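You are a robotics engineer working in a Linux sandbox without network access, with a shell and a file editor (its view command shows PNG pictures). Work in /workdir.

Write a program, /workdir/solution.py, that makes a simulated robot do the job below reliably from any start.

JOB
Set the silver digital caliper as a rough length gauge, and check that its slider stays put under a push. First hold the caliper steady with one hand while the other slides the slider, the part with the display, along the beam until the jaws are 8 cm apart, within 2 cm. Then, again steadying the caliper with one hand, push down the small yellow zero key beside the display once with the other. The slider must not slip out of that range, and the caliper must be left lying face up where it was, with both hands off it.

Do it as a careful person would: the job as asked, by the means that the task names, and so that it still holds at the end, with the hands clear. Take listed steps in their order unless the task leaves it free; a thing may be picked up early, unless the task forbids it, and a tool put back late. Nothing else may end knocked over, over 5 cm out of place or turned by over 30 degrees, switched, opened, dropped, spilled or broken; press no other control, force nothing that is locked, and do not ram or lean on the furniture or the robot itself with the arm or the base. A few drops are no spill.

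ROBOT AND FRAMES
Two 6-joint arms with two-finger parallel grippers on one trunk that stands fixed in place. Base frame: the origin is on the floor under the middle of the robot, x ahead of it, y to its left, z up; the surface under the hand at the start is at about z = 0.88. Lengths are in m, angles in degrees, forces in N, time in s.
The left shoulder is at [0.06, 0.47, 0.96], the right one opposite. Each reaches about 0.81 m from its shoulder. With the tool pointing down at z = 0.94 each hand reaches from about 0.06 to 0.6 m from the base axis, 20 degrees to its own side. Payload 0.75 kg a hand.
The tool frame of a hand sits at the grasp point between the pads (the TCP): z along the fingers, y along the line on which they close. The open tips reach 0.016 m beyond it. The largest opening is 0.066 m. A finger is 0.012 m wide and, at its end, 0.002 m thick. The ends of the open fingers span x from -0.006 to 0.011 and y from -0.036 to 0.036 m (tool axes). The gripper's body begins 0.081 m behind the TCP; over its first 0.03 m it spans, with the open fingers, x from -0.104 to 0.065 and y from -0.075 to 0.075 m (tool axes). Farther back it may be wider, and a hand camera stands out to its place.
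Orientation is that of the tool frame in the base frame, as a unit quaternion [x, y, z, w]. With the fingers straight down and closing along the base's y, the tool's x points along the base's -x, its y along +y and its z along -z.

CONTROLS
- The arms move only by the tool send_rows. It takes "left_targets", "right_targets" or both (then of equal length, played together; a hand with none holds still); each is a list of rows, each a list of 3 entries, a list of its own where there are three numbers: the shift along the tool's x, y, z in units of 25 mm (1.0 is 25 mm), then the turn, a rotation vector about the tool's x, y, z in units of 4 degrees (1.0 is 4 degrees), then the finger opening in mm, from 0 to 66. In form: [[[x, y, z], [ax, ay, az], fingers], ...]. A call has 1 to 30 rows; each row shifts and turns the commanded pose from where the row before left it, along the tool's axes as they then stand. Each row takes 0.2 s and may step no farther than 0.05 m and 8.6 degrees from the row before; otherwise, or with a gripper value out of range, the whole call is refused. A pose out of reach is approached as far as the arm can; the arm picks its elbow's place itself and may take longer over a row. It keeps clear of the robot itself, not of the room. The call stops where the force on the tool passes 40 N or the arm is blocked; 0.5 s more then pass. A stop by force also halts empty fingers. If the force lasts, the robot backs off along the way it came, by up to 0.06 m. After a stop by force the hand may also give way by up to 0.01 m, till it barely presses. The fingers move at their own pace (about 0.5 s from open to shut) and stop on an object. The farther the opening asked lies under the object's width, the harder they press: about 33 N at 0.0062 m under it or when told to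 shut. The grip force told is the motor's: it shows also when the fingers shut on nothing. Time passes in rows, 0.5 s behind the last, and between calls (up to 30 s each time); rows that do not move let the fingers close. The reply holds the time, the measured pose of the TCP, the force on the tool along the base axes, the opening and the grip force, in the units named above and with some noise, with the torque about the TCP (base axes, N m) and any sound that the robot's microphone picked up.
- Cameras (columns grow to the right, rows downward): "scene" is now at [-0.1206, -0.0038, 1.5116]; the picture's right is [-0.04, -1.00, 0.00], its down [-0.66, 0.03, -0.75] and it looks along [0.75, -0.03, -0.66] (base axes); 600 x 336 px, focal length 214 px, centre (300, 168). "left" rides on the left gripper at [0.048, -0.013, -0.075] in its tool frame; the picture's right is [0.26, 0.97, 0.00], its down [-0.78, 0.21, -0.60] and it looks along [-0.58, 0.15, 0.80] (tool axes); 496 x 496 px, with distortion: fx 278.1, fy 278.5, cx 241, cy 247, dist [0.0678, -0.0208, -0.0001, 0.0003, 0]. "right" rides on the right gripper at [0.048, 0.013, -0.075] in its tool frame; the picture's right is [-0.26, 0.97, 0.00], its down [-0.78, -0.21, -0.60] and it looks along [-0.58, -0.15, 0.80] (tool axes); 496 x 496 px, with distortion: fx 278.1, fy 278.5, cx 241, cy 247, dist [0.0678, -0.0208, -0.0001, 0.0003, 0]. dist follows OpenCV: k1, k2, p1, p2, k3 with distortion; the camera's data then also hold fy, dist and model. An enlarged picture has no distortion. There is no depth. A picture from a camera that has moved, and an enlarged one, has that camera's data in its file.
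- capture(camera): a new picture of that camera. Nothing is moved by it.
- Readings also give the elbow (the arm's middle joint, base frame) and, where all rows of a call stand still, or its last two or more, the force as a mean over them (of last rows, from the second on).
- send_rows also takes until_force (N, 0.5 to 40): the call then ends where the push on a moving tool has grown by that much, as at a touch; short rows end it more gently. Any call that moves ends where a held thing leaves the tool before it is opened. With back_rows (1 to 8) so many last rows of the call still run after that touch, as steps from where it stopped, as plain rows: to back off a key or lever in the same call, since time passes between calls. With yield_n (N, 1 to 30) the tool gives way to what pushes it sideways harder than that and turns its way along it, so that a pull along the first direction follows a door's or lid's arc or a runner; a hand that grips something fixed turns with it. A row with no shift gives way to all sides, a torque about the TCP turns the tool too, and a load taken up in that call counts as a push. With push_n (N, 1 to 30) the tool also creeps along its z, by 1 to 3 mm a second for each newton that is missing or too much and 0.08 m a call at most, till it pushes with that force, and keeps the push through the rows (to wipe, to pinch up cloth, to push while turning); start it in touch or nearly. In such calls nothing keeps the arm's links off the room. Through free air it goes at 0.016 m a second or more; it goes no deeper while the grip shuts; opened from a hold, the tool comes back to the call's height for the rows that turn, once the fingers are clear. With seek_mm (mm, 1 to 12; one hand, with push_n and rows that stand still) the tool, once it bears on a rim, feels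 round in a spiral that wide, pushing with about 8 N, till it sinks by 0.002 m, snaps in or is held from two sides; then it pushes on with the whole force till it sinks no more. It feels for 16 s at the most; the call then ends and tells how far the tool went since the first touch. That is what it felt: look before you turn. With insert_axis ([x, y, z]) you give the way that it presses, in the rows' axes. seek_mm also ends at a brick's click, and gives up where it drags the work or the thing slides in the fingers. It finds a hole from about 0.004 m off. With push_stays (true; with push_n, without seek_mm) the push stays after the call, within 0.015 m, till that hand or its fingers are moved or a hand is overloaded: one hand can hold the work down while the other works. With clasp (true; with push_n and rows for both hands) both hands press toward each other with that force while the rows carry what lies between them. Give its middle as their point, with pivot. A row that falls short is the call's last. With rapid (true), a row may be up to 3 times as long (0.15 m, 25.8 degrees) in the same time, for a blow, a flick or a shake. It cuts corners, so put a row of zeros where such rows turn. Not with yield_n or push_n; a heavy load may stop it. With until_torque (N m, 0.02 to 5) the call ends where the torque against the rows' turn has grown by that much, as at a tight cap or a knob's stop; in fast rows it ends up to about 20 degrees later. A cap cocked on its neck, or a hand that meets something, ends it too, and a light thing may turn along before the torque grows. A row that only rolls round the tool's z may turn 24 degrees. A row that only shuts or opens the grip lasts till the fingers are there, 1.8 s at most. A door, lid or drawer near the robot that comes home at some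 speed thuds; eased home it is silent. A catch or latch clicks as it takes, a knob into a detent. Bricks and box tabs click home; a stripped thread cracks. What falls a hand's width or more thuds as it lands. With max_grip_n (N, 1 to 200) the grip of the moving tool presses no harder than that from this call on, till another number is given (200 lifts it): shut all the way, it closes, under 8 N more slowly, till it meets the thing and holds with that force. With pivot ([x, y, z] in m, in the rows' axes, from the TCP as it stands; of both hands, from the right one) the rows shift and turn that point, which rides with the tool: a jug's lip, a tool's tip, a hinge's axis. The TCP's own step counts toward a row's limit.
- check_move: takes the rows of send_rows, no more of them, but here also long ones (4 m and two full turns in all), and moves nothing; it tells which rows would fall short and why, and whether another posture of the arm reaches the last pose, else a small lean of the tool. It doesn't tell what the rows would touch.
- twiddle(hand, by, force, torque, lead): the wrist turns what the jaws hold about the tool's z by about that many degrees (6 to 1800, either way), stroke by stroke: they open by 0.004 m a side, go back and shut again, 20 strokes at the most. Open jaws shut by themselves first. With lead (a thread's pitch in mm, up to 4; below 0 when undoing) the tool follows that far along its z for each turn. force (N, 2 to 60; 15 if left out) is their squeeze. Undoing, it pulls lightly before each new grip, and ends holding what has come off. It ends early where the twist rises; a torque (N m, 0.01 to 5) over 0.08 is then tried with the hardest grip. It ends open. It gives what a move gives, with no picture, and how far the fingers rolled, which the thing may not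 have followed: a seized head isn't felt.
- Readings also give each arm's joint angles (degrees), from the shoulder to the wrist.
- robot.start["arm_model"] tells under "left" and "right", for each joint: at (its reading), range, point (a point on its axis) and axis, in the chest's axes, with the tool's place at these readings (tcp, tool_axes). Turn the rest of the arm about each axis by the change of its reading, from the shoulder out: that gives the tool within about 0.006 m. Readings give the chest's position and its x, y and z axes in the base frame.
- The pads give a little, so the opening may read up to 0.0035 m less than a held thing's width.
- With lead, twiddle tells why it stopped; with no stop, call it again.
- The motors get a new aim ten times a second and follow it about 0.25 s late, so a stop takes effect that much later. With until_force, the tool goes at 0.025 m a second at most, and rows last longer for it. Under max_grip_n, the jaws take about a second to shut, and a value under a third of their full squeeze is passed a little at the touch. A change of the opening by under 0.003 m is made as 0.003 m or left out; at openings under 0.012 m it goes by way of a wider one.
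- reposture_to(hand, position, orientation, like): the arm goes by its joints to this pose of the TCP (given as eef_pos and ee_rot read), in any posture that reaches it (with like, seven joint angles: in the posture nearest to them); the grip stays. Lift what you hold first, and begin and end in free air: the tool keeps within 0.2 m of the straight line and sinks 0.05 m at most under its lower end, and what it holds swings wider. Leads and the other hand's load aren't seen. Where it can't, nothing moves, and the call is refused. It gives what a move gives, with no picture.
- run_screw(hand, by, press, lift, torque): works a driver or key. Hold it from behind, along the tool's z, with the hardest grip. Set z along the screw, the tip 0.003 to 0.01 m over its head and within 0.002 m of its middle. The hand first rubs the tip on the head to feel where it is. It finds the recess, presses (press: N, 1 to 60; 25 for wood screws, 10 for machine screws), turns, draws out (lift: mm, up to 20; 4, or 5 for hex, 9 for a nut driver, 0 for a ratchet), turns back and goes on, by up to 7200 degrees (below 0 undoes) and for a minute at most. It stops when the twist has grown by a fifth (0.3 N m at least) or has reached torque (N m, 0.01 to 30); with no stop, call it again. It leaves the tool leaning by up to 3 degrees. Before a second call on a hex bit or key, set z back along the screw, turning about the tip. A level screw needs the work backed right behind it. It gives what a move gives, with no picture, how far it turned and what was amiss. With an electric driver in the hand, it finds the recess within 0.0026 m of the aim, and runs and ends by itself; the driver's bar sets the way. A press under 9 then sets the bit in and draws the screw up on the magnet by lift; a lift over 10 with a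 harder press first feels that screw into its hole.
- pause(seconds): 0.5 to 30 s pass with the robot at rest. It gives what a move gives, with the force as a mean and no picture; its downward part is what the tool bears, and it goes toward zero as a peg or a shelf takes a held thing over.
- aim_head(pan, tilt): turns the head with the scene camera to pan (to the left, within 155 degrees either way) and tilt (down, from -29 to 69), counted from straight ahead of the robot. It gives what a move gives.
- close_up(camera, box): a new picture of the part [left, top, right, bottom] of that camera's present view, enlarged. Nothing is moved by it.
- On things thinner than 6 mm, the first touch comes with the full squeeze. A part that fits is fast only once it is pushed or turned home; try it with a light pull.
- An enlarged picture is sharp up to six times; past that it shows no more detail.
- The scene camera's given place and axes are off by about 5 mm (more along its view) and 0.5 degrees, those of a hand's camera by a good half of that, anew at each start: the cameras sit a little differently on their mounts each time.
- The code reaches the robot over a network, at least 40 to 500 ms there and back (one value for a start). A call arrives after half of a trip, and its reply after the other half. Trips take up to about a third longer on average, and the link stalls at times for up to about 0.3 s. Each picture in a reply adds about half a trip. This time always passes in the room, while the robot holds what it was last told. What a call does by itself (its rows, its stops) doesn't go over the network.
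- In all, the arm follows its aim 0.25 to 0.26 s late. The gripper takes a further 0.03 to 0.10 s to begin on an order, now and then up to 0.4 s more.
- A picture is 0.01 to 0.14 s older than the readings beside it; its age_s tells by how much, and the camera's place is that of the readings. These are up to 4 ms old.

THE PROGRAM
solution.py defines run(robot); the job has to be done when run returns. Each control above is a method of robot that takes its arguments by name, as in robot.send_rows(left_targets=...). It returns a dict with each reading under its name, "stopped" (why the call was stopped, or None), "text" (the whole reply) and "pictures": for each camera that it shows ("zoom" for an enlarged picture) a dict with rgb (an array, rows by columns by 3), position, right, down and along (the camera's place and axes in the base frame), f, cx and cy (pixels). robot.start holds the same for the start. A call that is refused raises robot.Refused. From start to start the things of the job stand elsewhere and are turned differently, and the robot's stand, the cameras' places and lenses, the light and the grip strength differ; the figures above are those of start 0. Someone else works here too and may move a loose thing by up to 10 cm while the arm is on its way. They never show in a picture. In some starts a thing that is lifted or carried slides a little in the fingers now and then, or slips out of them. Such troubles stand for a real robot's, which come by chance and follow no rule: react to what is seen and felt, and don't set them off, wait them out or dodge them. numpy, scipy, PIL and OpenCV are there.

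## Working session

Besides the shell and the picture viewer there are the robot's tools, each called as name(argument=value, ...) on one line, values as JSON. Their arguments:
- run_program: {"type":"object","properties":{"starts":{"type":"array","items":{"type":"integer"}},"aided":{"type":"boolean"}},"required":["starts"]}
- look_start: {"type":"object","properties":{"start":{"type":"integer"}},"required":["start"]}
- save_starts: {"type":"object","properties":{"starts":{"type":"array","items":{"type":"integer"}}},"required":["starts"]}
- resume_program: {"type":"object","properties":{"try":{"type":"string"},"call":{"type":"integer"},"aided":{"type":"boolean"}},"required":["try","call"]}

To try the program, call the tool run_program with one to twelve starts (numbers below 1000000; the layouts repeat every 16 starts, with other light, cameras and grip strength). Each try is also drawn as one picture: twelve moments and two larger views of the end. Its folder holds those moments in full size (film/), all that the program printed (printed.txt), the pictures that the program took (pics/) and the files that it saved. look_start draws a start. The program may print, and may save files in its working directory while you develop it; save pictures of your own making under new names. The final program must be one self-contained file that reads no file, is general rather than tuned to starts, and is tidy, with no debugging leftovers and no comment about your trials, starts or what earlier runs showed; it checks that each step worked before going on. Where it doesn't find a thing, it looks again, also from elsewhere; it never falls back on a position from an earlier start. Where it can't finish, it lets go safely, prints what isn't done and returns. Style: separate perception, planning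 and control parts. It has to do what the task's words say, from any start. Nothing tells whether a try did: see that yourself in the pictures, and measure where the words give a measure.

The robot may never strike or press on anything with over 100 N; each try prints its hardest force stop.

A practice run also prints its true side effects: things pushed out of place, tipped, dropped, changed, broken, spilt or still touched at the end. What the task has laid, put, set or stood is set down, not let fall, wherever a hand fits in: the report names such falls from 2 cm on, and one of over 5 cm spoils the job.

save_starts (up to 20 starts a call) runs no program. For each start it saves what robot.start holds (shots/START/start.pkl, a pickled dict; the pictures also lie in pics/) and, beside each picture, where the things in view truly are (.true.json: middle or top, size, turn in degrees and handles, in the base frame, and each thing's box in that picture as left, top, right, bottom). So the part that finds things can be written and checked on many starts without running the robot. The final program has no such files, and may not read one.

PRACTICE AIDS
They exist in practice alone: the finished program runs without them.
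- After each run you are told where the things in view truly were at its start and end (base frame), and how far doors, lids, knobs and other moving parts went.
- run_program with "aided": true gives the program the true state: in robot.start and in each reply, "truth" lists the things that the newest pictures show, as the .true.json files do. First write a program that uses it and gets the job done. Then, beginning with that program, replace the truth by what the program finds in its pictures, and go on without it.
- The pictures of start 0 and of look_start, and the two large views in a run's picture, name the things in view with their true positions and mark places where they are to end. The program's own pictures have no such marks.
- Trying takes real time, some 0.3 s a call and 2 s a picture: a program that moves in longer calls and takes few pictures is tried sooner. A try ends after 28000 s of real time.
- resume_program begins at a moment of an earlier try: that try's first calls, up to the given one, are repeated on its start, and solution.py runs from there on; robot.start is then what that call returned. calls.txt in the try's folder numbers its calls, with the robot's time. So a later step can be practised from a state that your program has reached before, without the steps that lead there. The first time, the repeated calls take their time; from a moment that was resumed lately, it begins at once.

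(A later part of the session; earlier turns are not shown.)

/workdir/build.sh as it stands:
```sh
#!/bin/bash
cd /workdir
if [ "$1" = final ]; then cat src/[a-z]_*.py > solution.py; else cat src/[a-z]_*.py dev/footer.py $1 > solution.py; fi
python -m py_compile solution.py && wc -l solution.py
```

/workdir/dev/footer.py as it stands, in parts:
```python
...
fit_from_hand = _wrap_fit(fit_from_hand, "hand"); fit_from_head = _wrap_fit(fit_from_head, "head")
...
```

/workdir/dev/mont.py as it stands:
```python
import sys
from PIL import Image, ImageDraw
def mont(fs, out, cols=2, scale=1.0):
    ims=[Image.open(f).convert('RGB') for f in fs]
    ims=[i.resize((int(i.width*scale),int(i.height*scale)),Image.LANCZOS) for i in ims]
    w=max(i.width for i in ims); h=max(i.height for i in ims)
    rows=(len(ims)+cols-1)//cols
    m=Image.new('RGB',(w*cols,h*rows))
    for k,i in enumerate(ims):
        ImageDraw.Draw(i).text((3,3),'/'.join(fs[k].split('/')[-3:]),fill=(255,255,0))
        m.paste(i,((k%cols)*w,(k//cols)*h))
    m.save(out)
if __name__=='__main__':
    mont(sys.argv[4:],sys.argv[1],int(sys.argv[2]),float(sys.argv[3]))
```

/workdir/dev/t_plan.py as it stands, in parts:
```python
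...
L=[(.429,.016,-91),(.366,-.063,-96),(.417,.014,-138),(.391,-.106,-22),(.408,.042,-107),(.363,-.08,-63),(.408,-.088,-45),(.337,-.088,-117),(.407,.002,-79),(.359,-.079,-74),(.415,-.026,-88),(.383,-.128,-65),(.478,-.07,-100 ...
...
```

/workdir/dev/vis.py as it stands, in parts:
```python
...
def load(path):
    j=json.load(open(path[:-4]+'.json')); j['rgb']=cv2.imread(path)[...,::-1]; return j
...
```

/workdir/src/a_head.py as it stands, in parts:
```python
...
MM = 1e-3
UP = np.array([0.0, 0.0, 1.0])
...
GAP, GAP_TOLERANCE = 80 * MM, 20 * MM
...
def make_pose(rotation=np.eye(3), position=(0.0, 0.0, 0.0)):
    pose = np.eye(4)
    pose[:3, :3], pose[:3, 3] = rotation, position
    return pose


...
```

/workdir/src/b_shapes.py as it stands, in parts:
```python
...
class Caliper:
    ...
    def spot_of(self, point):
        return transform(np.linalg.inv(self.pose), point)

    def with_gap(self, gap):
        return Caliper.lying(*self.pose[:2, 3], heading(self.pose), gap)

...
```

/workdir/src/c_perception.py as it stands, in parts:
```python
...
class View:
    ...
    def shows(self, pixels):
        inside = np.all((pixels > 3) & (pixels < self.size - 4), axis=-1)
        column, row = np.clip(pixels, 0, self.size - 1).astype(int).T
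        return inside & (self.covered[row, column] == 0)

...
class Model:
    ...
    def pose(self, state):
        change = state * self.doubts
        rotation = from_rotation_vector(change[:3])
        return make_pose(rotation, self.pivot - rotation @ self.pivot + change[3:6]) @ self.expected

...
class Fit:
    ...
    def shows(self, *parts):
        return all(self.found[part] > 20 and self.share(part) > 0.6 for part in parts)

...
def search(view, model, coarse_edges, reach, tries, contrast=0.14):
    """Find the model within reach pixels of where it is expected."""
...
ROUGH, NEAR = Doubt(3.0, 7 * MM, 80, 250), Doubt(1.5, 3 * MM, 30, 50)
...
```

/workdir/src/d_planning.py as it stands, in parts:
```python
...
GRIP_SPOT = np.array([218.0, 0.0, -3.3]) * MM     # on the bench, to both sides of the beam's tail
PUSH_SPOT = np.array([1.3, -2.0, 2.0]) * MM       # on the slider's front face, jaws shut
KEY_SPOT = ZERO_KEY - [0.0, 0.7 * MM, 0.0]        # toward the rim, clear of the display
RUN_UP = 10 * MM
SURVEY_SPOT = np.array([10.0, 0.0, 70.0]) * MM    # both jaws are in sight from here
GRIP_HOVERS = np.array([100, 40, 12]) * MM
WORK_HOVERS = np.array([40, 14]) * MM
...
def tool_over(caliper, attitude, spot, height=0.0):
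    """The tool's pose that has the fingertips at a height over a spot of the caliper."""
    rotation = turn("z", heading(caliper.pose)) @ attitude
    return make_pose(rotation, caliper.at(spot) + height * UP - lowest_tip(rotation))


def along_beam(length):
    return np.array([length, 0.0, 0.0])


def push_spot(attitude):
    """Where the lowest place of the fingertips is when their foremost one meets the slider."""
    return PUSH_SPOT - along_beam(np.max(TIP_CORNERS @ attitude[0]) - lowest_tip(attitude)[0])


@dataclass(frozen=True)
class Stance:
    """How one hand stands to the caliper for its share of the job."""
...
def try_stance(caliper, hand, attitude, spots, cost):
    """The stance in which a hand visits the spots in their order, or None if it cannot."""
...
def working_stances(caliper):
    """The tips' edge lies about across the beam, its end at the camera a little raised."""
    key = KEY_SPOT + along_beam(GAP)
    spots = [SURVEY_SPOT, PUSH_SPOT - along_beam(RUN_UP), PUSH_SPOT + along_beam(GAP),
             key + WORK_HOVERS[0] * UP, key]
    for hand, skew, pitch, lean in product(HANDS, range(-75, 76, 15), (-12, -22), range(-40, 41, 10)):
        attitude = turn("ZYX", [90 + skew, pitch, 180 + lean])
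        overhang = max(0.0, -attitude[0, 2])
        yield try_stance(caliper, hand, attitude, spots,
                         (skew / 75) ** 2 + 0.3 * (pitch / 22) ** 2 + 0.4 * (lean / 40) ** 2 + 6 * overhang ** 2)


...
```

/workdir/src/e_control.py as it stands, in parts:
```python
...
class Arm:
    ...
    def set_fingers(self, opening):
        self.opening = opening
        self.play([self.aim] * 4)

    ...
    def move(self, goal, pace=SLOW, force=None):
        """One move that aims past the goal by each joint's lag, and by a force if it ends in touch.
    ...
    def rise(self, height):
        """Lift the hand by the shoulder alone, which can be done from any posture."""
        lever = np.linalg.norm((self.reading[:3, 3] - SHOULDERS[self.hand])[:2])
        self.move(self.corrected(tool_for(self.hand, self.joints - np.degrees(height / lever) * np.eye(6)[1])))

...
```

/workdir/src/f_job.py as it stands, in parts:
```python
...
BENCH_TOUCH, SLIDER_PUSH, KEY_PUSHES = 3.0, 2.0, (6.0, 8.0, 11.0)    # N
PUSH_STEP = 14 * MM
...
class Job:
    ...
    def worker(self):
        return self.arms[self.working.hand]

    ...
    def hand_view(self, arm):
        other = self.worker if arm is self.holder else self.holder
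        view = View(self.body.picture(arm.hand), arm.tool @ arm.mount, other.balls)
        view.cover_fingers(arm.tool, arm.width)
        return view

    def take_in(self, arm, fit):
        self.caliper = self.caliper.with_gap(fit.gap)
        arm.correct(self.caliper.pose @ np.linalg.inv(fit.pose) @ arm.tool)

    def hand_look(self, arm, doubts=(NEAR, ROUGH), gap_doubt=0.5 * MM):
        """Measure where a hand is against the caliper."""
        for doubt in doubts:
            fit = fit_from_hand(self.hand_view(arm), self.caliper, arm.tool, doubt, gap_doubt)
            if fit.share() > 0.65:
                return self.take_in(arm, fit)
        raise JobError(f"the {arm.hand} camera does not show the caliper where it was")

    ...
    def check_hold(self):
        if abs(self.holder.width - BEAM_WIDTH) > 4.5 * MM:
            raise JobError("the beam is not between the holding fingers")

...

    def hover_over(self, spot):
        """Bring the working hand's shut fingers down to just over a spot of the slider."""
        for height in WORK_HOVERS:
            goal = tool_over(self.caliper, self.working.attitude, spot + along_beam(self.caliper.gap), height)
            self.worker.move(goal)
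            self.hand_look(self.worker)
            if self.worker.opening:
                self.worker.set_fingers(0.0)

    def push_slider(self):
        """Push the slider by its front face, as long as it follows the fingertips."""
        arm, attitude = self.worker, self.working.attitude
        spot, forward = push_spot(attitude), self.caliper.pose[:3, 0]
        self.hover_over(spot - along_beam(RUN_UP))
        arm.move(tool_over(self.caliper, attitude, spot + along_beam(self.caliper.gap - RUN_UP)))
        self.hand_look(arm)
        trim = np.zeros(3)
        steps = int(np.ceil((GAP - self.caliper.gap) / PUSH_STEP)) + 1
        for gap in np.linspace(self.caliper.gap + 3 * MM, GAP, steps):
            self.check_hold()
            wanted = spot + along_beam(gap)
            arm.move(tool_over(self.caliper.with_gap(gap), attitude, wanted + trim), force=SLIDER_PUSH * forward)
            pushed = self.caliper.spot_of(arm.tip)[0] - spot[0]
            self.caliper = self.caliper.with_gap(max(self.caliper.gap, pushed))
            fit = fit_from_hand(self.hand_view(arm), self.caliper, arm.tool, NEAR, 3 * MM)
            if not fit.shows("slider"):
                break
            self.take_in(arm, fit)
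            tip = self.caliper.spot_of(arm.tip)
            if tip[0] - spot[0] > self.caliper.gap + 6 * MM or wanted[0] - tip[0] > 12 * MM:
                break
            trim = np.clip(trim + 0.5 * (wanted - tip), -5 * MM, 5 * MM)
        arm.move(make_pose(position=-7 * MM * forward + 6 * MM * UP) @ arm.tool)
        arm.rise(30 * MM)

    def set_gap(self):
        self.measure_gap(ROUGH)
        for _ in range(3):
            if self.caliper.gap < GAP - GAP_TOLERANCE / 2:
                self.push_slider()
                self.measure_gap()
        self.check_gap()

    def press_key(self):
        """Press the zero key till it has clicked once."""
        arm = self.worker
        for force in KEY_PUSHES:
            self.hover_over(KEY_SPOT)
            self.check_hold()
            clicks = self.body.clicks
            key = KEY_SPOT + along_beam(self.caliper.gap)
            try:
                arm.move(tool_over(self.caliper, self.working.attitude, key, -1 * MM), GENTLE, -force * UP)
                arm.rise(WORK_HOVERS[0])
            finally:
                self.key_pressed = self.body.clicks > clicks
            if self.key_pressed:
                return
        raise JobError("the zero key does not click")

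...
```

```bash
cd /workdir && cut -c1-175 runs/014_start19/dev.log | sed -n '1,75p'
```

```text
== let_go
4s c1 l tip [ 260.6  313.4 1108.4] err [-1.1  3.6  4.4] 1.3 F [ 7.9 -7.7  8.8] w 65.9  
7s c2 r tip [ 260.  -310.9 1106.6] err [-1.7 -1.1  2.7] 1.3 F [9.3 8.9 9.4] w 65.9  
== find_caliper
  LOOK01 head b120/121 h101/101 s213/214 t40/40 st [-0.2  0.1  0.  -0.   0.2 -0.   0.2] gap 0.5 at [ 391.4 -109.3  885.5] yaw -21.9 slider=-0.0 zero=-0.0 power=-0.0 lock=0.0
PLAN right [180.  10.  -0.] 1.6 [ 60. -12. -40.] 1.6
== take_hold
14s c8 r tip [215.4   1.2  95.7] err [-0.5  1.3 -1. ] 0.2 F [-12.2 -26.1  -8.6] w 65.9  
  LOOK02 hand b79/79 h0/0 s0/0 t54/54 st [ 0.2  0.2 -0.6 -0.3  0.3 -0.1  0. ] gap 0.5 tip [218.3   0.1  96.1] was [215.4   1.2  95.7] slider=-0.0 zero=-0.0 lock=0.0 power=-0.0
17s c10 r tip [218.4   1.7  33.9] err [ 1.3  1.7 -2.8] 0.2 F [13.9 26.2  3. ] w 35.9  
  MOVED 11 small brass washer ([0.722, -0.207, 0.883], -90.0) [0.745, -0.189, 0.881] -90.0
  LOOK03 hand b131/131 h0/0 s0/0 t70/70 st [-0.1 -0.1 -0.2 -0.  -0.1  0.   0. ] gap 0.5 tip [218.3   1.9  33.8] was [218.4   1.7  33.9] slider=-0.0 zero=-0.0 lock=0.0 power=-0
20s c12 r tip [217.9  -0.4   9.5] err [ 0.1 -0.4  0.8] 0.1 F [ -5.8 -12.7  -1. ] w 35.9  
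  LOOK04 hand b157/157 h0/0 s0/0 t80/80 st [-0.  -0.1 -0.   0.1 -0.   0.1  0. ] gap 0.5 tip [217.6  -0.4   9.3] was [217.9  -0.4   9.5] slider=-0.0 zero=-0.0 lock=0.0 power=-0
22s c14 r tip [218.4   0.7  -3.3] err [0.4 0.7 0. ] 0.3 F [4.2 5.4 9.9] w 35.9 push 3.0 
  LOOK05 hand b176/176 h0/0 s0/0 t86/86 st [ 0.  -0.1  0.   0.   0.  -0.   0. ] gap 0.5 tip [218.2   0.7  -3.2] was [218.4   0.7  -3.3] slider=-0.0 zero=-0.0 lock=0.0 power=-0
  LOOK06 head b89/89 h101/101 s213/215 t0/0 st [-0.3 -0.2  0.   0.  -0.   0.1 -0. ] gap 0.4 at [ 391.5 -109.3  886. ] yaw -21.9 slider=-0.0 zero=-0.0 lock=0.0 power=-0.0
== measure_gap
34s c20 l tip [10.5 -0.4 73.7] err [ 0.4 -0.3  3.6] 0.6 F [-6.6  8.6  1.1] w 65.9  
  LOOK07 hand b116/116 h41/41 s233/238 t0/0 st [-0.4  0.3  0.3 -0.5  0.3  0.7 -0.1] gap -0.1 tip [14.6 -1.4 68.9] was [10.5 -0.7 73.8] slider=-0.0 zero=-0.0 power=-0.0 lock=0.
== push_slider
38s c23 l tip [-16.7  -1.7  41.5] err [-0.5  0.2 -0.6] 0.4 F [ 10.6 -14.6  -2.2] w 65.9  
  LOOK08 hand b93/93 h116/116 s280/290 t0/0 st [-0.1 -0.1  0.1 -0.2  0.2  0.1  0.1] gap -0.0 tip [-15.9  -2.1  41. ] was [-16.7  -1.7  41.5] slider=-0.0 zero=-0.0 power=-0.0 l
42s c26 l tip [-15.8  -2.4  17. ] err [-0.2 -0.5  0.9] 0.3 F [ 0.6 -2.2  6.1] w 0.0  
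  LOOK09 hand b92/92 h30/30 s245/259 t0/0 st [-0.1  0.3 -0.2 -0.4  0.5  0.4  0.6] gap 0.3 tip [-14.2  -3.2  15.9] was [-15.8  -2.4  17. ] slider=0.0 zero=-0.0 power=-0.0 lock=
44s c28 l tip [-15.4  -2.6   2.5] err [-0.4 -0.5  0.5] 0.2 F [ 1.3 -2.8  6.3] w 0.0  
  LOOK10 hand b87/87 h20/20 s250/275 t0/0 st [-0.1  0.2  0.  -0.1  0.3  0.  -0. ] gap 0.3 tip [-14.8  -3.1   2.4] was [-15.4  -2.6   2.5] slider=0.0 zero=-0.0 power=-0.0 lock=
46s c30 l tip [-0.5 -0.9  3.7] err [1.6 1.2 1.5] 0.5 F [-10.8  12.1   2. ] w 0.0 push 2.0 
  LOOK11 hand b102/102 h0/0 s217/242 t0/0 st [ 0.   0.1 -0.2 -0.5  0.1 -0.  -0.5] gap 3.5 tip [ 1.  -0.7  3.7] was [-0.4 -0.9  3.5] slider=0.9 zero=-0.0 power=-0.0 lock=0.0
48s c32 l tip [10.1 -2.7  5.1] err [ 1.  -0.   3.5] 0.3 F [-12.   12.9   1.7] w 0.0 push 2.0 
  LOOK12 hand b99/99 h0/0 s210/241 t0/0 st [-0.1  0.2 -0.  -0.9  0.2 -0.1 -0.9] gap 12.8 tip [12.9 -2.4  5.3] was [10.2 -2.7  4.7] slider=6.8 zero=-0.0 power=-0.0 lock=0.0
50s c34 l tip [21.2 -4.4  6.3] err [ 0.4 -1.9  6.1] 0.6 F [-13.3  11.    5.7] w 0.0 push 2.0 
  LOOK13 hand b96/96 h0/0 s212/244 t0/0 st [-0.1  0.1  0.  -1.2  0.2 -0.1 -1.2] gap 23.1 tip [24.7 -3.6  6.1] was [21.2 -4.4  5.8] slider=13.2 zero=-0.0 power=-0.0 lock=0.0
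52s c36 l tip [18.5 -3.  10.3] err [ 0.9  0.5 -1.7] 0.5 F [ 11.9 -13.4  -5.7] w 0.0  
54s c37 l tip [18.5 -2.8 39.2] err [-0.5  1.8 -1.3] 0.5 F [ 10.5 -13.8  -2.5] w 0.0  
== measure_gap
55s c38 l tip [10.5  0.1 70.1] err [0.4 0.2 0. ] 0.5 F [ 1.3  0.3 -8.6] w 0.0  
  LOOK14 hand b99/99 h102/102 s312/314 t0/0 st [ 0.2 -1.2  0.6  2.9 -1.5 -0.5 -2.5] gap 13.3 tip [ 0.1  0.7 73.2] was [10.2 -0.1 72. ] slider=13.2 zero=-0.0 power=-0.0 lock=0.
== push_slider
60s c41 l tip [-3.  -1.5 40.8] err [ 0.   0.5 -1.1] 0.2 F [ 1.7 -2.2  6.2] w 65.9  
  LOOK15 hand b106/106 h171/171 s323/335 t0/0 st [ 0.   0.1 -0.  -0.1 -0.  -0.1 -0.1] gap 13.2 tip [-2.7 -1.2 41.1] was [-3.  -1.5 40.8] slider=13.2 zero=-0.0 power=-0.0 lock=
64s c44 l tip [-2.7 -2.4 16.4] err [-0.3 -0.5  0.4] 0.2 F [-0.9 -0.4  5.4] w 0.0  
  LOOK16 hand b93/93 h8/8 s237/260 t0/0 st [-0.1  0.3 -0.1 -0.1  0.3  0.3 -0. ] gap 13.2 tip [-2.1 -3.2 15.4] was [-2.7 -2.4 16.4] slider=13.2 zero=-0.0 power=-0.0 lock=0.0
66s c46 l tip [-3.8 -3.1  2.3] err [-1.6 -1.1  0.3] 0.3 F [ 0.9 -3.3  5.1] w 0.0  
  LOOK17 hand b88/88 h0/0 s244/274 t0/0 st [-0.   0.2 -0.2 -0.2  0.2  0.2 -0. ] gap 13.2 tip [-2.9 -3.4  1.7] was [-3.8 -3.1  2.3] slider=13.2 zero=-0.0 power=-0.0 lock=0.0
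68s c48 l tip [13.2 -2.7  4.7] err [ 2.4 -0.6  2.5] 0.5 F [-10.6  10.8   1.6] w 0.0 push 2.0 
  LOOK18 hand b97/97 h0/0 s219/250 t0/0 st [-0.   0.1 -0.1 -0.6  0.4 -0.  -0.7] gap 16.4 tip [15.5 -3.1  4.6] was [13.2 -2.7  4.5] slider=13.4 zero=-0.0 power=-0.0 lock=0.0
70s c50 l tip [21.4 -4.5  6.3] err [ 0.1 -2.8  5. ] 1.0 F [-12.1   9.7   4.4] w 0.0 push 2.0 
  LOOK19 hand b96/96 h0/0 s217/250 t0/0 st [-0.1 -0.  -0.  -1.3  0.5 -0.2 -1.3] gap 22.8 tip [25.3 -4.3  6.4] was [21.4 -4.5  5.9] slider=15.1 zero=-0.0 power=-0.0 lock=0.0
72s c52 l tip [18.  -2.6  9.9] err [-0.2  1.6 -2.5] 0.5 F [ 12.  -12.8  -4.7] w 0.0  
74s c53 l tip [18.5 -2.5 39.1] err [-0.1  1.6 -1. ] 0.4 F [  9.4 -10.5  -5.5] w 0.0  
== measure_gap
75s c54 l tip [10.1 -0.6 71.7] err [ 0.1 -0.6  1.7] 0.3 F [ 0.4  0.7 -8.4] w 0.0  
  LOOK20 hand b98/98 h88/88 s312/314 t0/0 st [ 0.1 -0.7  0.4  2.3 -1.2 -0.4 -1.9] gap 15.2 tip [ 2.3 -0.1 73.9] was [10.2 -0.9 72.8] slider=15.2 zero=-0.0 power=-0.0 lock=0.0
== push_slider
80s c57 l tip [ 0.1 -1.8 42.9] err [1.2 0.2 0.9] 0.2 F [ 0.8 -0.9  6.8] w 65.9  
  LOOK21 hand b107/107 h148/148 s327/335 t0/0 st [ 0.   0.1 -0.1 -0.  -0.1 -0.1 -0.1] gap 15.1 tip [ 0.1 -1.4 43.1] was [ 0.1 -1.8 42.9] slider=15.2 zero=-0.0 power=-0.0 lock=
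84s c60 l tip [-0.1 -1.4 15.6] err [ 0.4  0.6 -0.4] 0.4 F [ 0.3 -2.1  4.7] w 0.0  
  LOOK22 hand b96/96 h0/0 s237/258 t0/0 st [-0.1  0.2 -0.1 -0.1  0.3  0.3 -0. ] gap 15.1 tip [ 0.6 -2.2 14.7] was [-0.1 -1.4 15.6] slider=15.2 zero=-0.0 power=-0.0 lock=0.0
86s c62 l tip [-0.9 -2.3  2.4] err [-0.7 -0.3  0.3] 0.3 F [ 0.6 -2.2  5.1] w 0.0  
  LOOK23 hand b90/90 h0/0 s246/273 t0/0 st [-0.1  0.2 -0.1 -0.2  0.2  0.2 -0. ] gap 15.1 tip [-0.1 -2.7  1.9] was [-0.9 -2.3  2.4] slider=15.2 zero=-0.0 power=-0.0 lock=0.0
88s c64 l tip [15.5 -2.2  4.8] err [ 2.7 -0.3  2.6] 0.4 F [-10.2  12.5   1.4] w 0.0 push 2.0 
  LOOK24 hand b96/96 h0/0 s213/245 t0/0 st [-0.   0.1 -0.1 -0.6  0.3 -0.1 -0.7] gap 18.8 tip [17.6 -2.5  4.9] was [15.5 -2.2  4.6] slider=15.7 zero=-0.0 power=-0.0 lock=0.0
90s c66 l tip [22.2 -4.4  5.8] err [-0.4 -2.5  4.8] 0.5 F [-13.2   9.7   4.2] w 0.0 push 2.0 
  LOOK25 hand b96/96 h0/0 s216/249 t0/0 st [-0.   0.  -0.  -1.   0.4  0.  -1.1] gap 24.4 tip [25.4 -4.3  5.6] was [22.2 -4.4  5.5] slider=18.3 zero=-0.0 power=-0.0 lock=0.0
92s c68 l tip [19.6 -2.8 11.1] err [ 1.4  1.4 -0.4] 0.4 F [ 11.  -13.4  -3.5] w 0.0  
94s c69 l tip [19.8 -3.9 40.7] err [-0.4  0.4 -0.6] 0.2 F [ 7.9 -9.6 -5.3] w 0.0  
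== measure_gap
96s c70 l tip [ 9.3 -1.9 72.8] err [-0.8 -1.9  2.7] 0.4 F [ 0.8  0.4 -8.3] w 0.0  
  LOOK26 hand b98/98 h91/91 s313/317 t0/0 st [ 0.2 -0.7  0.2  1.9 -1.  -0.4 -1.5] gap 18.5 tip [ 2.  -2.3 74.4] was [ 8.5 -2.9 73.3] slider=18.5 zero=-0.0 power=-0.0 lock=0.0
== let_go
107s c74 l tip [-173.5  328.3  216.1] err [-1.9 -0.2  4.6] 1.9 F [ 9.9 -3.2  3.9] w 65.9  
112s c76 r tip [218.2   3.2  70.1] err [-0.6 -0.2 -9.4] 1.1 F [ 0.9  0.9 -7.2] w 36.3  
117s c77 r tip [  56.9 -249.5  221.3] err [-2.2 -3.1  4.4] 1.4 F [ 6.6 12.   7.3] w 65.9  
== find_caliper
```

```bash
cd /workdir && ls runs/014_start19/film | head -20; python dev/mont.py m1.png 3 1.0 runs/014_start19/ov_09hand.jpg runs/014_start19/ov_1[0-3]hand.jpg runs/014_start19/ov_14hand.jpg; cut -c1-175 runs/014_start19/dev.log | sed -n '76,200p' | grep -E "PLAN|push |==|LOOK" | tail -42 | cut -c1-170
```

```text
00_0s.png
01_14s.png
02_38s.png
03_55s.png
04_74s.png
05_92s.png
06_118s.png
07_134s.png
08_162s.png
09_192s.png
10_243s.png
11_257s.png
  LOOK38 hand b87/87 h0/0 s220/248 t0/0 st [ 0.   0.  -0.1 -0.4  0.2  0.  -0.5] gap 31.2 tip [28.6 -1.7  2.6] was [27.2 -1.7  2.7] slider=28.7 zero=-0.0 power=-0.0 lock=0
160s c107 l tip [38.9 -2.5  3.3] err [0.9 0.5 1.3] 0.3 F [-13.6  13.    1.1] w 0.0 push 2.0 
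  LOOK39 hand b79/79 h0/0 s216/251 t0/0 st [ 0.  -0.1 -0.  -0.5  0.1  0.1 -0.5] gap 42.7 tip [40.4 -2.2  2.6] was [38.9 -2.5  2.8] slider=38.7 zero=-0.0 power=-0.0 lock=0
162s c109 l tip [49.7 -2.5  2.7] err [0.5 0.3 0.9] 0.3 F [-13.8  13.2   1.5] w 0.0 push 2.0 
  LOOK40 hand b70/70 h0/0 s219/252 t0/0 st [-0.  -0.1  0.  -0.5  0.1 -0.1 -0.5] gap 53.5 tip [51.2 -2.3  2.5] was [49.7 -2.5  2.2] slider=48.0 zero=-0.0 power=-0.0 lock=0
164s c111 l tip [61.6 -2.6  3. ] err [0.7 0.  1.2] 0.2 F [-13.9  13.    3.2] w 0.0 push 2.0 
  LOOK41 hand b56/56 h0/0 s218/251 t0/0 st [-0.1 -0.  -0.  -0.5  0.3 -0.2 -0.6] gap 65.3 tip [63.3 -2.8  2.8] was [61.7 -2.6  2.3] slider=57.9 zero=-0.0 power=-0.0 lock=0
166s c113 l tip [72.1 -2.7  3.4] err [-0.3 -0.4  1.9] 0.3 F [-14.1  10.8   3.6] w 0.0 push 2.0 
  LOOK42 hand b47/47 h0/0 s218/253 t0/0 st [-0.1 -0.2  0.  -0.5  0.3 -0.2 -0.6] gap 75.7 tip [73.8 -3.1  3.2] was [72.1 -2.7  2.7] slider=66.6 zero=-0.0 power=-0.0 lock=0
== measure_gap
  LOOK43 hand b109/109 h85/85 s277/283 t0/0 st [ 0.  -0.8  0.5  2.2 -1.4 -1.2 -2.5] gap 65.7 tip [ 2.2  0.9 76.1] was [10.  -0.5 72.8] slider=66.7 zero=-0.0 power=-0.0 lo
== push_slider
  LOOK44 hand b103/103 h86/86 s323/333 t0/0 st [-0.1 -0.1  0.   0.5 -0.2  0.2  0.4] gap 65.9 tip [46.9 -1.6 41.5] was [48.4 -1.7 42.2] slider=66.7 zero=-0.0 power=-0.0 lo
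  LOOK45 hand b64/64 h0/0 s237/257 t0/0 st [-0.1  0.4 -0.1  0.2  0.1  0.4  0. ] gap 65.9 tip [49.  -1.9 12.4] was [49.2 -1.6 13.5] slider=66.7 zero=-0.0 power=-0.0 lock=0
  LOOK46 hand b56/56 h0/0 s239/273 t0/0 st [-0.1  0.2 -0.  -0.   0.2  0.2 -0. ] gap 65.9 tip [50.5 -2.2 -1.2] was [50.1 -1.6 -0.7] slider=66.7 zero=-0.0 power=-0.0 lock=0
184s c127 l tip [65.2 -1.7  4. ] err [1.6 0.2 1.8] 0.4 F [-13.1  13.3   0.8] w 0.0 push 2.0 
  LOOK47 hand b49/49 h0/0 s212/242 t0/0 st [-0.   0.1 -0.1 -0.5  0.2  0.1 -0.5] gap 69.0 tip [66.8 -1.8  3.6] was [65.2 -1.7  3.7] slider=67.5 zero=-0.0 power=-0.0 lock=0
186s c129 l tip [69.  -2.8  4.6] err [ 1.5 -0.8  3.1] 0.2 F [-10.1   8.7   2.9] w 0.0 push 2.0 
  LOOK48 hand b50/50 h0/0 s217/243 t0/0 st [-0.   0.  -0.1 -0.8  0.3 -0.1 -0.8] gap 71.9 tip [71.4 -2.9  4.7] was [69.  -2.8  4.3] slider=67.6 zero=-0.0 power=-0.0 lock=0
188s c131 l tip [72.3 -3.5  4.9] err [ 0.5 -1.8  4.4] 0.5 F [-3.6 -0.9  7.9] w 0.0 push 2.0 
  LOOK49 hand b47/47 h0/0 s210/244 t0/0 st [-0.  -0.  -0.  -0.9  0.3 -0.  -1. ] gap 74.8 tip [75.2 -3.2  4.7] was [72.3 -3.5  4.5] slider=67.7 zero=-0.0 power=-0.0 lock=0
== measure_gap
  LOOK50 hand b111/111 h83/83 s279/285 t0/0 st [ 0.2 -0.8  0.4  1.5 -0.9 -1.  -2. ] gap 66.6 tip [ 4.2  0.6 75. ] was [ 9.7 -0.1 72.1] slider=67.7 zero=-0.0 power=-0.0 lo
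== push_slider
  LOOK51 hand b100/100 h76/76 s324/335 t0/0 st [ 0.  -0.  -0.1  0.5 -0.2  0.2  0.5] gap 66.9 tip [48.1 -2.5 41.8] was [49.8 -2.5 42.6] slider=67.7 zero=-0.0 power=-0.0 lo
  LOOK52 hand b67/67 h0/0 s239/257 t0/0 st [-0.1  0.3 -0.   0.2  0.2  0.3  0. ] gap 66.9 tip [51.  -2.4 15. ] was [51.1 -1.9 16. ] slider=67.7 zero=-0.0 power=-0.0 lock=0
  LOOK53 hand b56/56 h0/0 s242/267 t0/0 st [-0.   0.2 -0.1 -0.   0.2  0.1 -0. ] gap 66.9 tip [51.6 -1.4  1.3] was [51.3 -1.   1.7] slider=67.7 zero=-0.0 power=-0.0 lock=0
207s c145 l tip [65.6 -0.8  3.6] err [1.1 1.3 1.4] 0.3 F [-13.   11.4   2.1] w 0.0 push 2.0 
  LOOK54 hand b49/49 h0/0 s217/238 t0/0 st [-0.1  0.2 -0.  -0.4  0.1  0.  -0.5] gap 69.6 tip [67.  -0.5  3.3] was [65.6 -0.8  3.4] slider=68.6 zero=-0.0 power=-0.0 lock=0
209s c147 l tip [74.8 -1.5  4.9] err [1.4 1.4 2.8] 0.4 F [-14.   14.7   1.3] w 0.0 push 2.0 
  LOOK55 hand b40/40 h0/0 s211/241 t0/0 st [-0.1 -0.1 -0.1 -0.6  0.2  0.  -0.6] gap 78.2 tip [76.7 -1.4  4.2] was [74.8 -1.5  4.2] slider=74.8 zero=-0.0 power=-0.0 lock=0
== measure_gap
  LOOK56 hand b112/112 h73/73 s276/282 t0/0 st [ 0.3 -0.7  0.3  0.4 -0.3 -1.1 -1.1] gap 73.6 tip [ 9.4  0.6 75.2] was [11.1  0.3 71.9] slider=74.8 zero=-0.0 power=-0.0 lo
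== press_key
  LOOK57 hand b41/41 h0/0 s251/288 t0/0 st [-0.1 -0.2 -0.   0.7 -0.5  0.8  0.1] gap 73.7 tip [106.7 -10.9  47.1] was [109.1 -11.6  49.6] slider=74.8 zero=-0.0 power=-0.0 
  LOOK58 hand b56/56 h0/0 s146/185 t0/0 st [-0.   0.2 -0.1  0.4 -0.1  0.   0.1] gap 73.7 tip [107.8 -10.7  22.4] was [108.9 -10.6  22.5] slider=74.8 zero=-0.0 power=-0.0 
229s c159 l tip [107.5  -9.9   8.2] err [-2.2  1.4 -0.4] 0.7 F [-9.5  7.1  9.9] w 0.0 push 6.0 
== measure_gap
  LOOK59 hand b114/114 h73/73 s274/280 t0/0 st [ 0.2 -0.   0.1 -1.1  0.4 -0.8  0. ] gap 73.9 tip [11.   1.5 74.6] was [ 7.6  1.5 72.1] slider=75.2 zero=-0.0 power=-0.0 lo
== let_go
== find_caliper
  LOOK60 head b128/128 h165/165 s247/248 t41/41 st [-0.8 -1.4 -0.6 -0.1 -0.   0.6  0.6] gap 75.1 at [ 388.6 -109.   889.8] yaw -21.4 slider=75.2 zero=-0.0 power=-0.0 lock
```

View /workdir/m1.png

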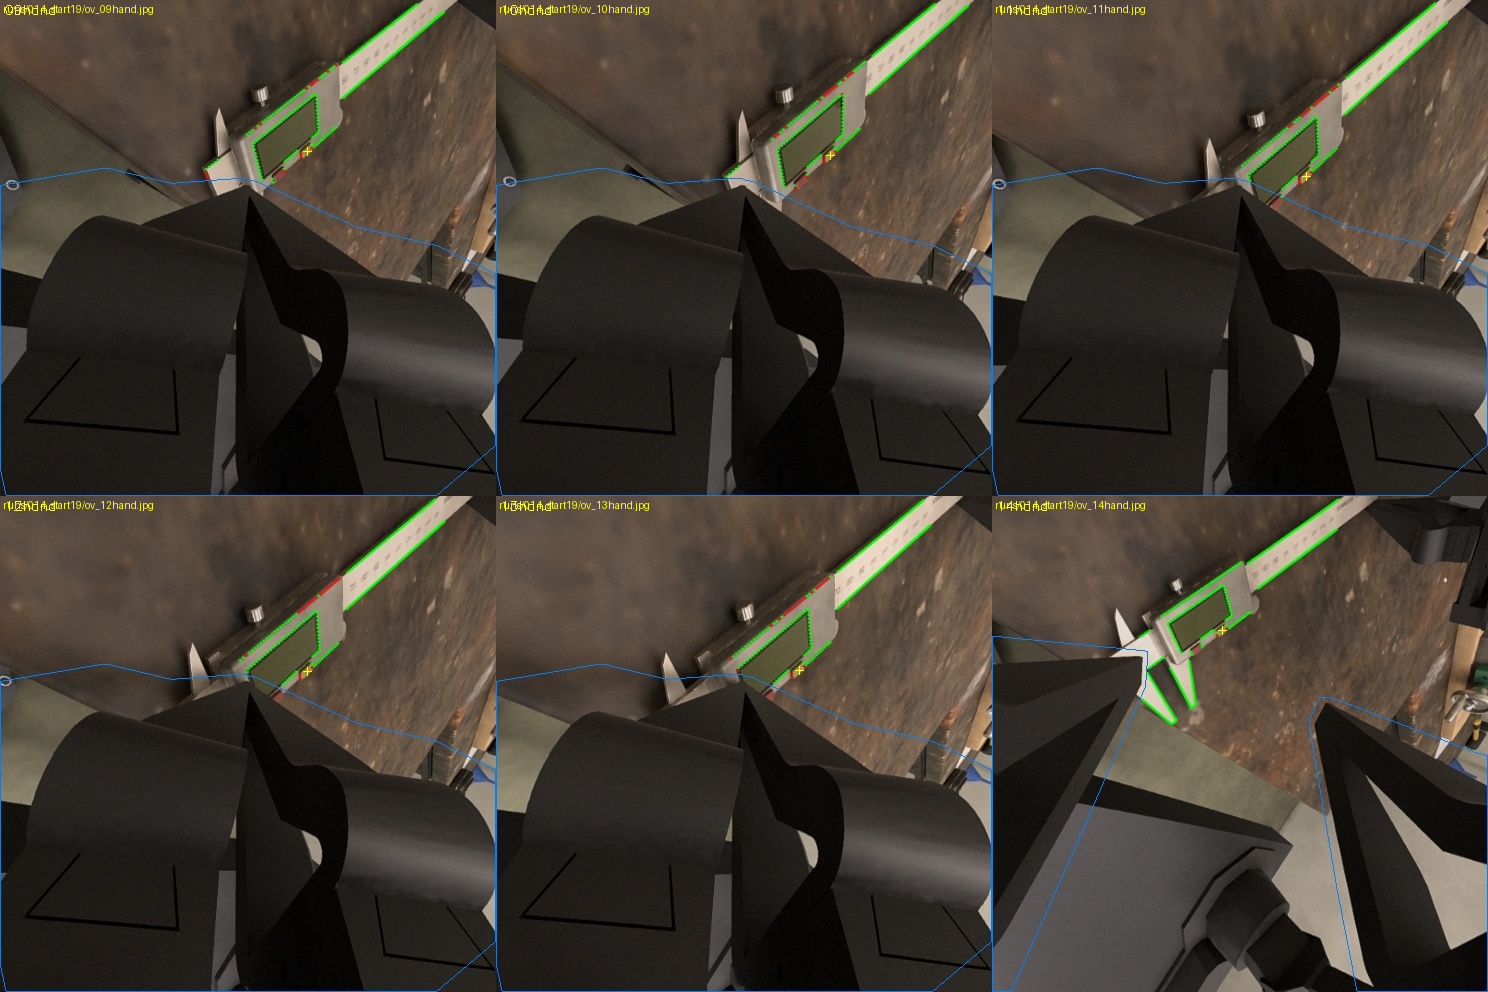

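```bash
cd /workdir && cat dev/t_plan.py dev/t_plan2.py dev/lib.py && python dev/t_plan.py
```

```text
from vis import *
L=[(.429,.016,-91),(.366,-.063,-96),(.417,.014,-138),(.391,-.106,-22),(.408,.042,-107),(.363,-.08,-63),(.408,-.088,-45),(.337,-.088,-117),(.407,.002,-79),(.359,-.079,-74),(.415,-.026,-88),(.383,-.128,-65),(.478,-.07,-100),(.321,.047,-159),(.427,-.07,-124),(.356,.089,-139)]
def cal(x,y,a):
    p=np.array([x,y,0])+S.turn('z',a)@[-.11,.012,0]; return S.Caliper.lying(p[0],p[1],a,0.)
def show(tag,k):
    t=time.time()
    try: h,w=S.plan_stances(k)
    except S.JobError: print(tag,'NONE',f'{time.time()-t:.1f}'); return
    eul=lambda R:np.round(S.Rotation.from_matrix(R@S.turn('x',180)).as_euler('ZYX',degrees=True)).astype(int)
    q=lambda s,p:np.round(S.joints_for(s.hand,S.tool_over(k,s.attitude,p))).astype(int)
    print(tag,f'{time.time()-t:.1f}',h.hand[0],eul(h.attitude),f'{h.cost:.1f}',q(h,S.GRIP_SPOT),'|',eul(w.attitude),f'{w.cost:.1f}',q(w,S.ZERO_KEY+[.08,0,0]),f'{1e3*S.room_between(h.balls[len(h.balls)//2:],w.balls):.0f}')
if __name__=='__main__':
    for i,l in enumerate(L): show(i,cal(*l))
from t_plan import *
rng=np.random.default_rng(1); bad=0; C=[]
for n in range(160):
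    x,y,a=L[n%16]; r=.1*np.sqrt(rng.random()); b=rng.random()*6.28
    x+=r*np.cos(b);y+=r*np.sin(b);a+=rng.uniform(-25,25)
    k=cal(x,y,a)
    if min(k.at([0,-.048,0])[0],k.at([.232,0,0])[0])<.2: continue
    try: h,w=S.plan_stances(k); C.append(h.cost+w.cost)
    except S.JobError: print(n%16,np.round([x,y,a],2).tolist(),'NONE',sum(1 for s in S.holding_stances(k) if s and s.hand=='right'),sum(1 for s in S.working_stances(k) if s and s.hand=='left')); bad+=1
print(bad,len(C),np.percentile(C,[50,75,90,100]))
import numpy as np, pickle, os
from scipy.spatial.transform import Rotation as Rot

def pose(r, h):
    return np.array(r[h+'_eef_pos'], float), Rot.from_quat(r[h+'_ee_rot']).as_matrix()

def down(yaw, tilt=0):
    return Rot.from_euler('z', yaw, degrees=True).as_matrix() @ np.diag([-1., 1, -1]) @ Rot.from_euler('y', tilt, degrees=True).as_matrix()

def rows_to(p0, R0, p1, R1, grip, step=0.03, turn=7., n=None):
    rv = Rot.from_matrix(R0.T @ R1).as_rotvec()
    if n is None:
        n = int(max(1, np.ceil(np.linalg.norm(p1-p0)/step), np.ceil(np.degrees(np.linalg.norm(rv))/turn)))
    rows = []; R = R0
    for i in range(n):
        rows.append([list(R.T @ (p1-p0)/n/0.025), list(np.degrees(rv)/n/4), grip])
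        R = R @ Rot.from_rotvec(rv/n).as_matrix()
    return rows

class Dev:
    def __init__(s, robot):
        s.robot = robot; s.r = robot.start
        s.cmd = {h: pose(s.r, h) for h in ('left', 'right')}
        s.truth = {t['name']: t for t in s.r.get('truth', [])}
    def show(s, h, tag=''):
        r = s.r; p, R = pose(r, h)
        print(tag, r['time'], h[0], np.round(p*1000,1), 'err', np.round((p-s.cmd[h][0])*1000,1), 'F', r[h+'_contact_force'], r[h+'_width'], r[h+'_grip_force'], r['stopped'], [k+':'+str(r[k]) for k in r if 'sound' in k or 'heard' in k])
    def go(s, h, p, R, grip=66, tag='', n=None, **kw):
        s.r = s.robot.send_rows(**{h+'_targets': rows_to(*s.cmd[h], np.array(p), R, grip, n=n)}, **kw)
        s.cmd[h] = (np.array(p), R); s.show(h, tag); return s.r
0 0.2 r [180 -30   0] 0.6 [ 36  28  87  32  50 109] | [105 -12 -20] 0.2 [-52  34  71   3  51 115] 39
1 0.2 r [180 -20   0] 0.2 [ 37  12 110  20  46 120] | [ 90 -22 -20] 0.5 [-62  37  68   8  46 123] 39
2 0.2 r [ 0 25  0] 0.3 [ 57  18 101 -11  37  22] | [ 90 -22 -30] 1.7 [ -41   37   71  -38   60 -151] 32
3 0.3 r [180  10   0] 1.7 [40 41 60 -9 75 64] | [ 60 -12 -40] 1.6 [-65  44  62  28  40  65] 18
4 0.2 r [180 -20   0] 0.3 [ 48  25  89  11  48 148] | [ 45 -22 -20] 0.8 [ -42   34   74  -30   62 -144] 54
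5 0.2 r [180 -10   0] 0.1 [35 26 86 11 67 94] | [ 90 -22 -30] 0.7 [-68  41  65  30  48  76] 41
6 0.2 r [180   0   0] 1.7 [35 41 59  0 80 80] | [ 90 -12 -40] 1.5 [-65  44  61  32  43  57] 38
7 0.3 r [180 -25   0] 1.3 [ 45  -2 131  16  28 150] | [120 -12 -30] 0.5 [-63  37  70  -3  41 119] 45
8 0.2 r [180 -25   0] 0.3 [ 35  31  80  26  60 103] | [ 90 -12 -20] 0.2 [-54  34  72   3  51 116] 38
9 0.2 r [180 -15   0] 0.1 [ 34  20  96  17  60 100] | [ 75 -12 -30] 0.7 [-60  38  68  -7  43 127] 45
10 0.2 r [180 -20   0] 0.2 [ 35  26  89  20  56 113] | [ 90 -22 -20] 0.5 [-57  36  70  10  46 119] 39
11 0.3 r [180  -5   0] 0.0 [31 24 89  5 67 93] | [105 -12 -40] 2.6 [-68  49  51  29  46  63] 41
12 0.1 r [180 -15   0] 0.1 [ 31  27  85  13  59 125] | [105 -22 -30] 2.0 [-53  49  50   1  45 128] 38
13 0.3 r [180 -20   0] 0.2 [  78   25   90  -20   56 -113] | [ 75 -22 -10] 0.4 [ -50   23   91  -25   56 -132] 37
14 0.2 r [180 -25   0] 1.7 [ 41   9 116  12  31 156] | [135 -12 -30] 1.2 [-56  43  58  -3  47 118] 39
15 0.2 r [180 -20   0] 0.2 [  69   27   87  -12   49 -146] | [ 75 -12 -20] 0.3 [ -43   26   85  -25   67 -147] 37
```

```bash
cd /workdir && python - <<'E'
def sub(path, old, new):
    s=open(path).read(); assert s.count(old)==1,(path,old,s.count(old)); open(path,'w').write(s.replace(old,new))
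p='src/d_planning.py'
s=open(p).read()
a=s.index('def push_spot'); b=s.index('@dataclass(frozen=True)\nclass Stance')
open(p,'w').write(s[:a]+s[b:])
sub(p,'''PUSH_SPOT = np.array([1.3, -2.0, 2.0]) * MM       # on the slider's front face, jaws shut
''','''PUSH_SPOT = np.array([0.0, -1.0, 1.0]) * MM       # at the foot of the slider's front, jaws shut
''')
sub(p,'''RUN_UP = 10 * MM
''','''RUN_UP, LEAST_RUN_UP = 14 * MM, 8 * MM            # with shut jaws there is only the head to start on
''')
sub(p,'PUSH_SPOT - along_beam(RUN_UP)','PUSH_SPOT - along_beam(LEAST_RUN_UP)')
sub(p,'''        overhang = max(0.0, -attitude[0, 2])
        yield try_stance(caliper, hand, attitude, spots,
                         (skew / 75) ** 2 + 0.3 * (pitch / 22) ** 2 + 0.4 * (lean / 40) ** 2 + 6 * overhang ** 2)
''','''        # An overhanging hand hides the slider; a raised end that leads can climb its rounded front.
        overhang, raised_lead = max(0.0, -attitude[0, 2]), max(0.0, attitude[0, 0]) * attitude[2, 0]
        cost = (skew / 75) ** 2 + 0.3 * (pitch / 22) ** 2 + 0.4 * (lean / 40) ** 2
        yield try_stance(caliper, hand, attitude, spots, cost + 6 * overhang ** 2 + 20 * raised_lead ** 2)
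''')
p='src/f_job.py'
s=open(p).read()
a=s.index('    def hover_over'); b=s.index('    def set_gap')
s=s[:a]+'''    def hover_over(self, spot):
        """Bring the working hand's shut fingers down to just over a spot."""
        for height in WORK_HOVERS:
            self.worker.move(tool_over(self.caliper, self.working.attitude, spot, height))
            self.hand_look(self.worker)
            if self.worker.opening:
                self.worker.set_fingers(0.0)

    def push_slider(self):
        """Push the slider by the foot of its front, as long as it follows the fingertips."""
        arm, attitude, forward = self.worker, self.working.attitude, self.caliper.pose[:3, 0]
        start = PUSH_SPOT + along_beam(max(self.caliper.gap - RUN_UP, -LEAST_RUN_UP))
        self.hover_over(start)
        arm.move(tool_over(self.caliper, attitude, start))
        self.hand_look(arm)
        trim, ahead = -2 * MM * UP, -2 * MM
        steps = int(np.ceil((GAP - self.caliper.gap) / PUSH_STEP)) + 1
        for gap in np.linspace(self.caliper.gap + 2 * MM, GAP, steps):
            self.check_hold()
            wanted = PUSH_SPOT + along_beam(gap)
            arm.move(tool_over(self.caliper.with_gap(gap), attitude, wanted + trim), force=SLIDER_PUSH * forward)
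            self.caliper = self.caliper.with_gap(max(self.caliper.gap, self.caliper.spot_of(arm.tip)[0] - ahead))
            fit = fit_from_hand(self.hand_view(arm), self.caliper, arm.tool, NEAR, 8 * MM)
            if not fit.shows("slider"):
                break
            self.take_in(arm, fit)
            tip = self.caliper.spot_of(arm.tip)
            ahead = tip[0] - self.caliper.gap
            climbed, stuck = ahead > 5 * MM or tip[2] > 4.5 * MM, gap - tip[0] > 12 * MM
            if climbed or stuck:
                break
            trim = np.clip(trim + 0.5 * (wanted - tip), -5 * MM, 5 * MM)
        arm.move(make_pose(position=-6 * MM * forward + 10 * MM * UP) @ arm.tool)
        arm.rise(30 * MM)

'''+s[b:]
open(p,'w').write(s)
sub(p,'self.hover_over(KEY_SPOT)','self.hover_over(KEY_SPOT + along_beam(self.caliper.gap))')
E
./build.sh && python dev/t_plan.py | cut -c1-110
cat > dev/sum.py <<'E'
import sys,re,glob,pickle,numpy as np
for d in sorted(glob.glob(f'/workdir/runs/{sys.argv[1]}*')):
    try: L=open(d+'/dev.log').read().splitlines()
    except FileNotFoundError: continue
    print('##',d.split('/')[-1],' | '.join(l for l in L if l.startswith('PLAN')), ' '.join(l.split()[1][:4] for l in L if l.startswith('==')))
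    st=None; push=[]; worst=(9,''); 
    for i,l in enumerate(L):
        if l.startswith('=='): st=l.split()[1]
        if 'MOVED' in l and 'caliper' in l: print('  ',l.strip()[:150])
        if 'LOOK' in l:
            m=re.findall(r'([bhst])(\d+)/(\d+)',l); sh=sum(int(a[1]) for a in m)/max(1,sum(int(a[2]) for a in m))
            if sh<worst[0]: worst=(sh,l.strip()[:110])
            if st=='push_slider' and 'push' in L[i-1]:
                t=[float(x) for x in re.search(r'tip \[([^\]]*)\]',l).group(1).split()]; g=float(re.search(r'gap (\S+)',l).group(1))
                push.append(f'{t[0]-g:.0f}/{t[1]:.0f}/{t[2]:.1f}')
        if st=='press_key' and 'push' in l and 'LOOK' not in l and '==' not in l: print('   press',re.search(r'err \[[^\]]*\]',l).group(0))
    print('   push',' '.join(push)); print('   worst %.2f'%worst[0],worst[1])
    c=pickle.load(open(d+'/calls.pkl','rb'))
    F=max(np.linalg.norm(r[h+'_contact_force']) for n,k,r in c if 'left_width' in r for h in('left','right'))
    print('   maxF %.0f'%F,'heard',[r['heard'] for n,k,r in c if r.get('heard')],'stopped',[r['stopped'] for n,k,r in c if r.get('stopped')])
E
```

```text
1113 solution.py
0 0.2 r [180 -30   0] 0.6 [ 36  28  87  32  50 109] | [105 -12 -20] 0.2 [-52  34  71   3  51 115] 39
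1 0.3 r [180 -20   0] 0.2 [ 37  12 110  20  46 120] | [ 90 -22 -20] 0.5 [-62  37  68   8  46 123] 39
2 0.3 r [ 0 25  0] 0.3 [ 57  18 101 -11  37  22] | [ 90 -22 -30] 1.7 [ -41   37   71  -38   60 -151] 32
3 0.3 r [180  10   0] 1.7 [40 41 60 -9 75 64] | [ 60 -12 -40] 1.9 [-65  44  62  28  40  65] 18
4 0.3 r [180 -30   0] 0.6 [ 46  21  99  24  35 136] | [120 -12 -20] 0.3 [-52  28  83   3  46 116] 34
5 0.3 r [180 -10   0] 0.1 [35 26 86 11 67 94] | [ 90 -22 -30] 0.7 [-68  41  65  30  48  76] 41
6 0.3 r [180   0   0] 1.7 [35 41 59  0 80 80] | [ 90 -12 -40] 1.6 [-65  44  61  32  43  57] 38
7 0.3 r [180 -25   0] 1.3 [ 45  -2 131  16  28 150] | [120 -12 -30] 0.5 [-63  37  70  -3  41 119] 45
8 0.2 r [180 -25   0] 0.3 [ 35  31  80  26  60 103] | [ 90 -12 -20] 0.2 [-54  34  72   3  51 116] 38
9 0.3 r [180 -20   0] 0.2 [31 20 98 23 59 94] | [105 -12 -30] 0.7 [-66  40  65  19  48  77] 42
10 0.2 r [180 -20   0] 0.2 [ 35  26  89  20  56 113] | [ 90 -22 -20] 0.5 [-57  36  70  10  46 119] 39
11 0.3 r [180  -5   0] 0.0 [31 24 89  5 67 93] | [105 -12 -40] 2.7 [-68  49  51  29  46  63] 41
12 0.2 r [180 -15   0] 0.1 [ 31  27  85  13  59 125] | [105 -22 -30] 2.0 [-53  49  50   1  45 128] 38
13 0.3 r [180 -20   0] 0.2 [  78   25   90  -20   56 -113] | [ 90 -22 -20] 0.4 [ -48   23   92  -33   56 -139]
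14 0.2 r [180 -25   0] 1.7 [ 41   9 116  12  31 156] | [135 -12 -30] 1.2 [-56  43  58  -3  47 118] 39
15 0.3 r [180 -20   0] 0.2 [  69   27   87  -12   49 -146] | [ 75 -12 -20] 0.3 [ -43   26   85  -25   67 -147]
```

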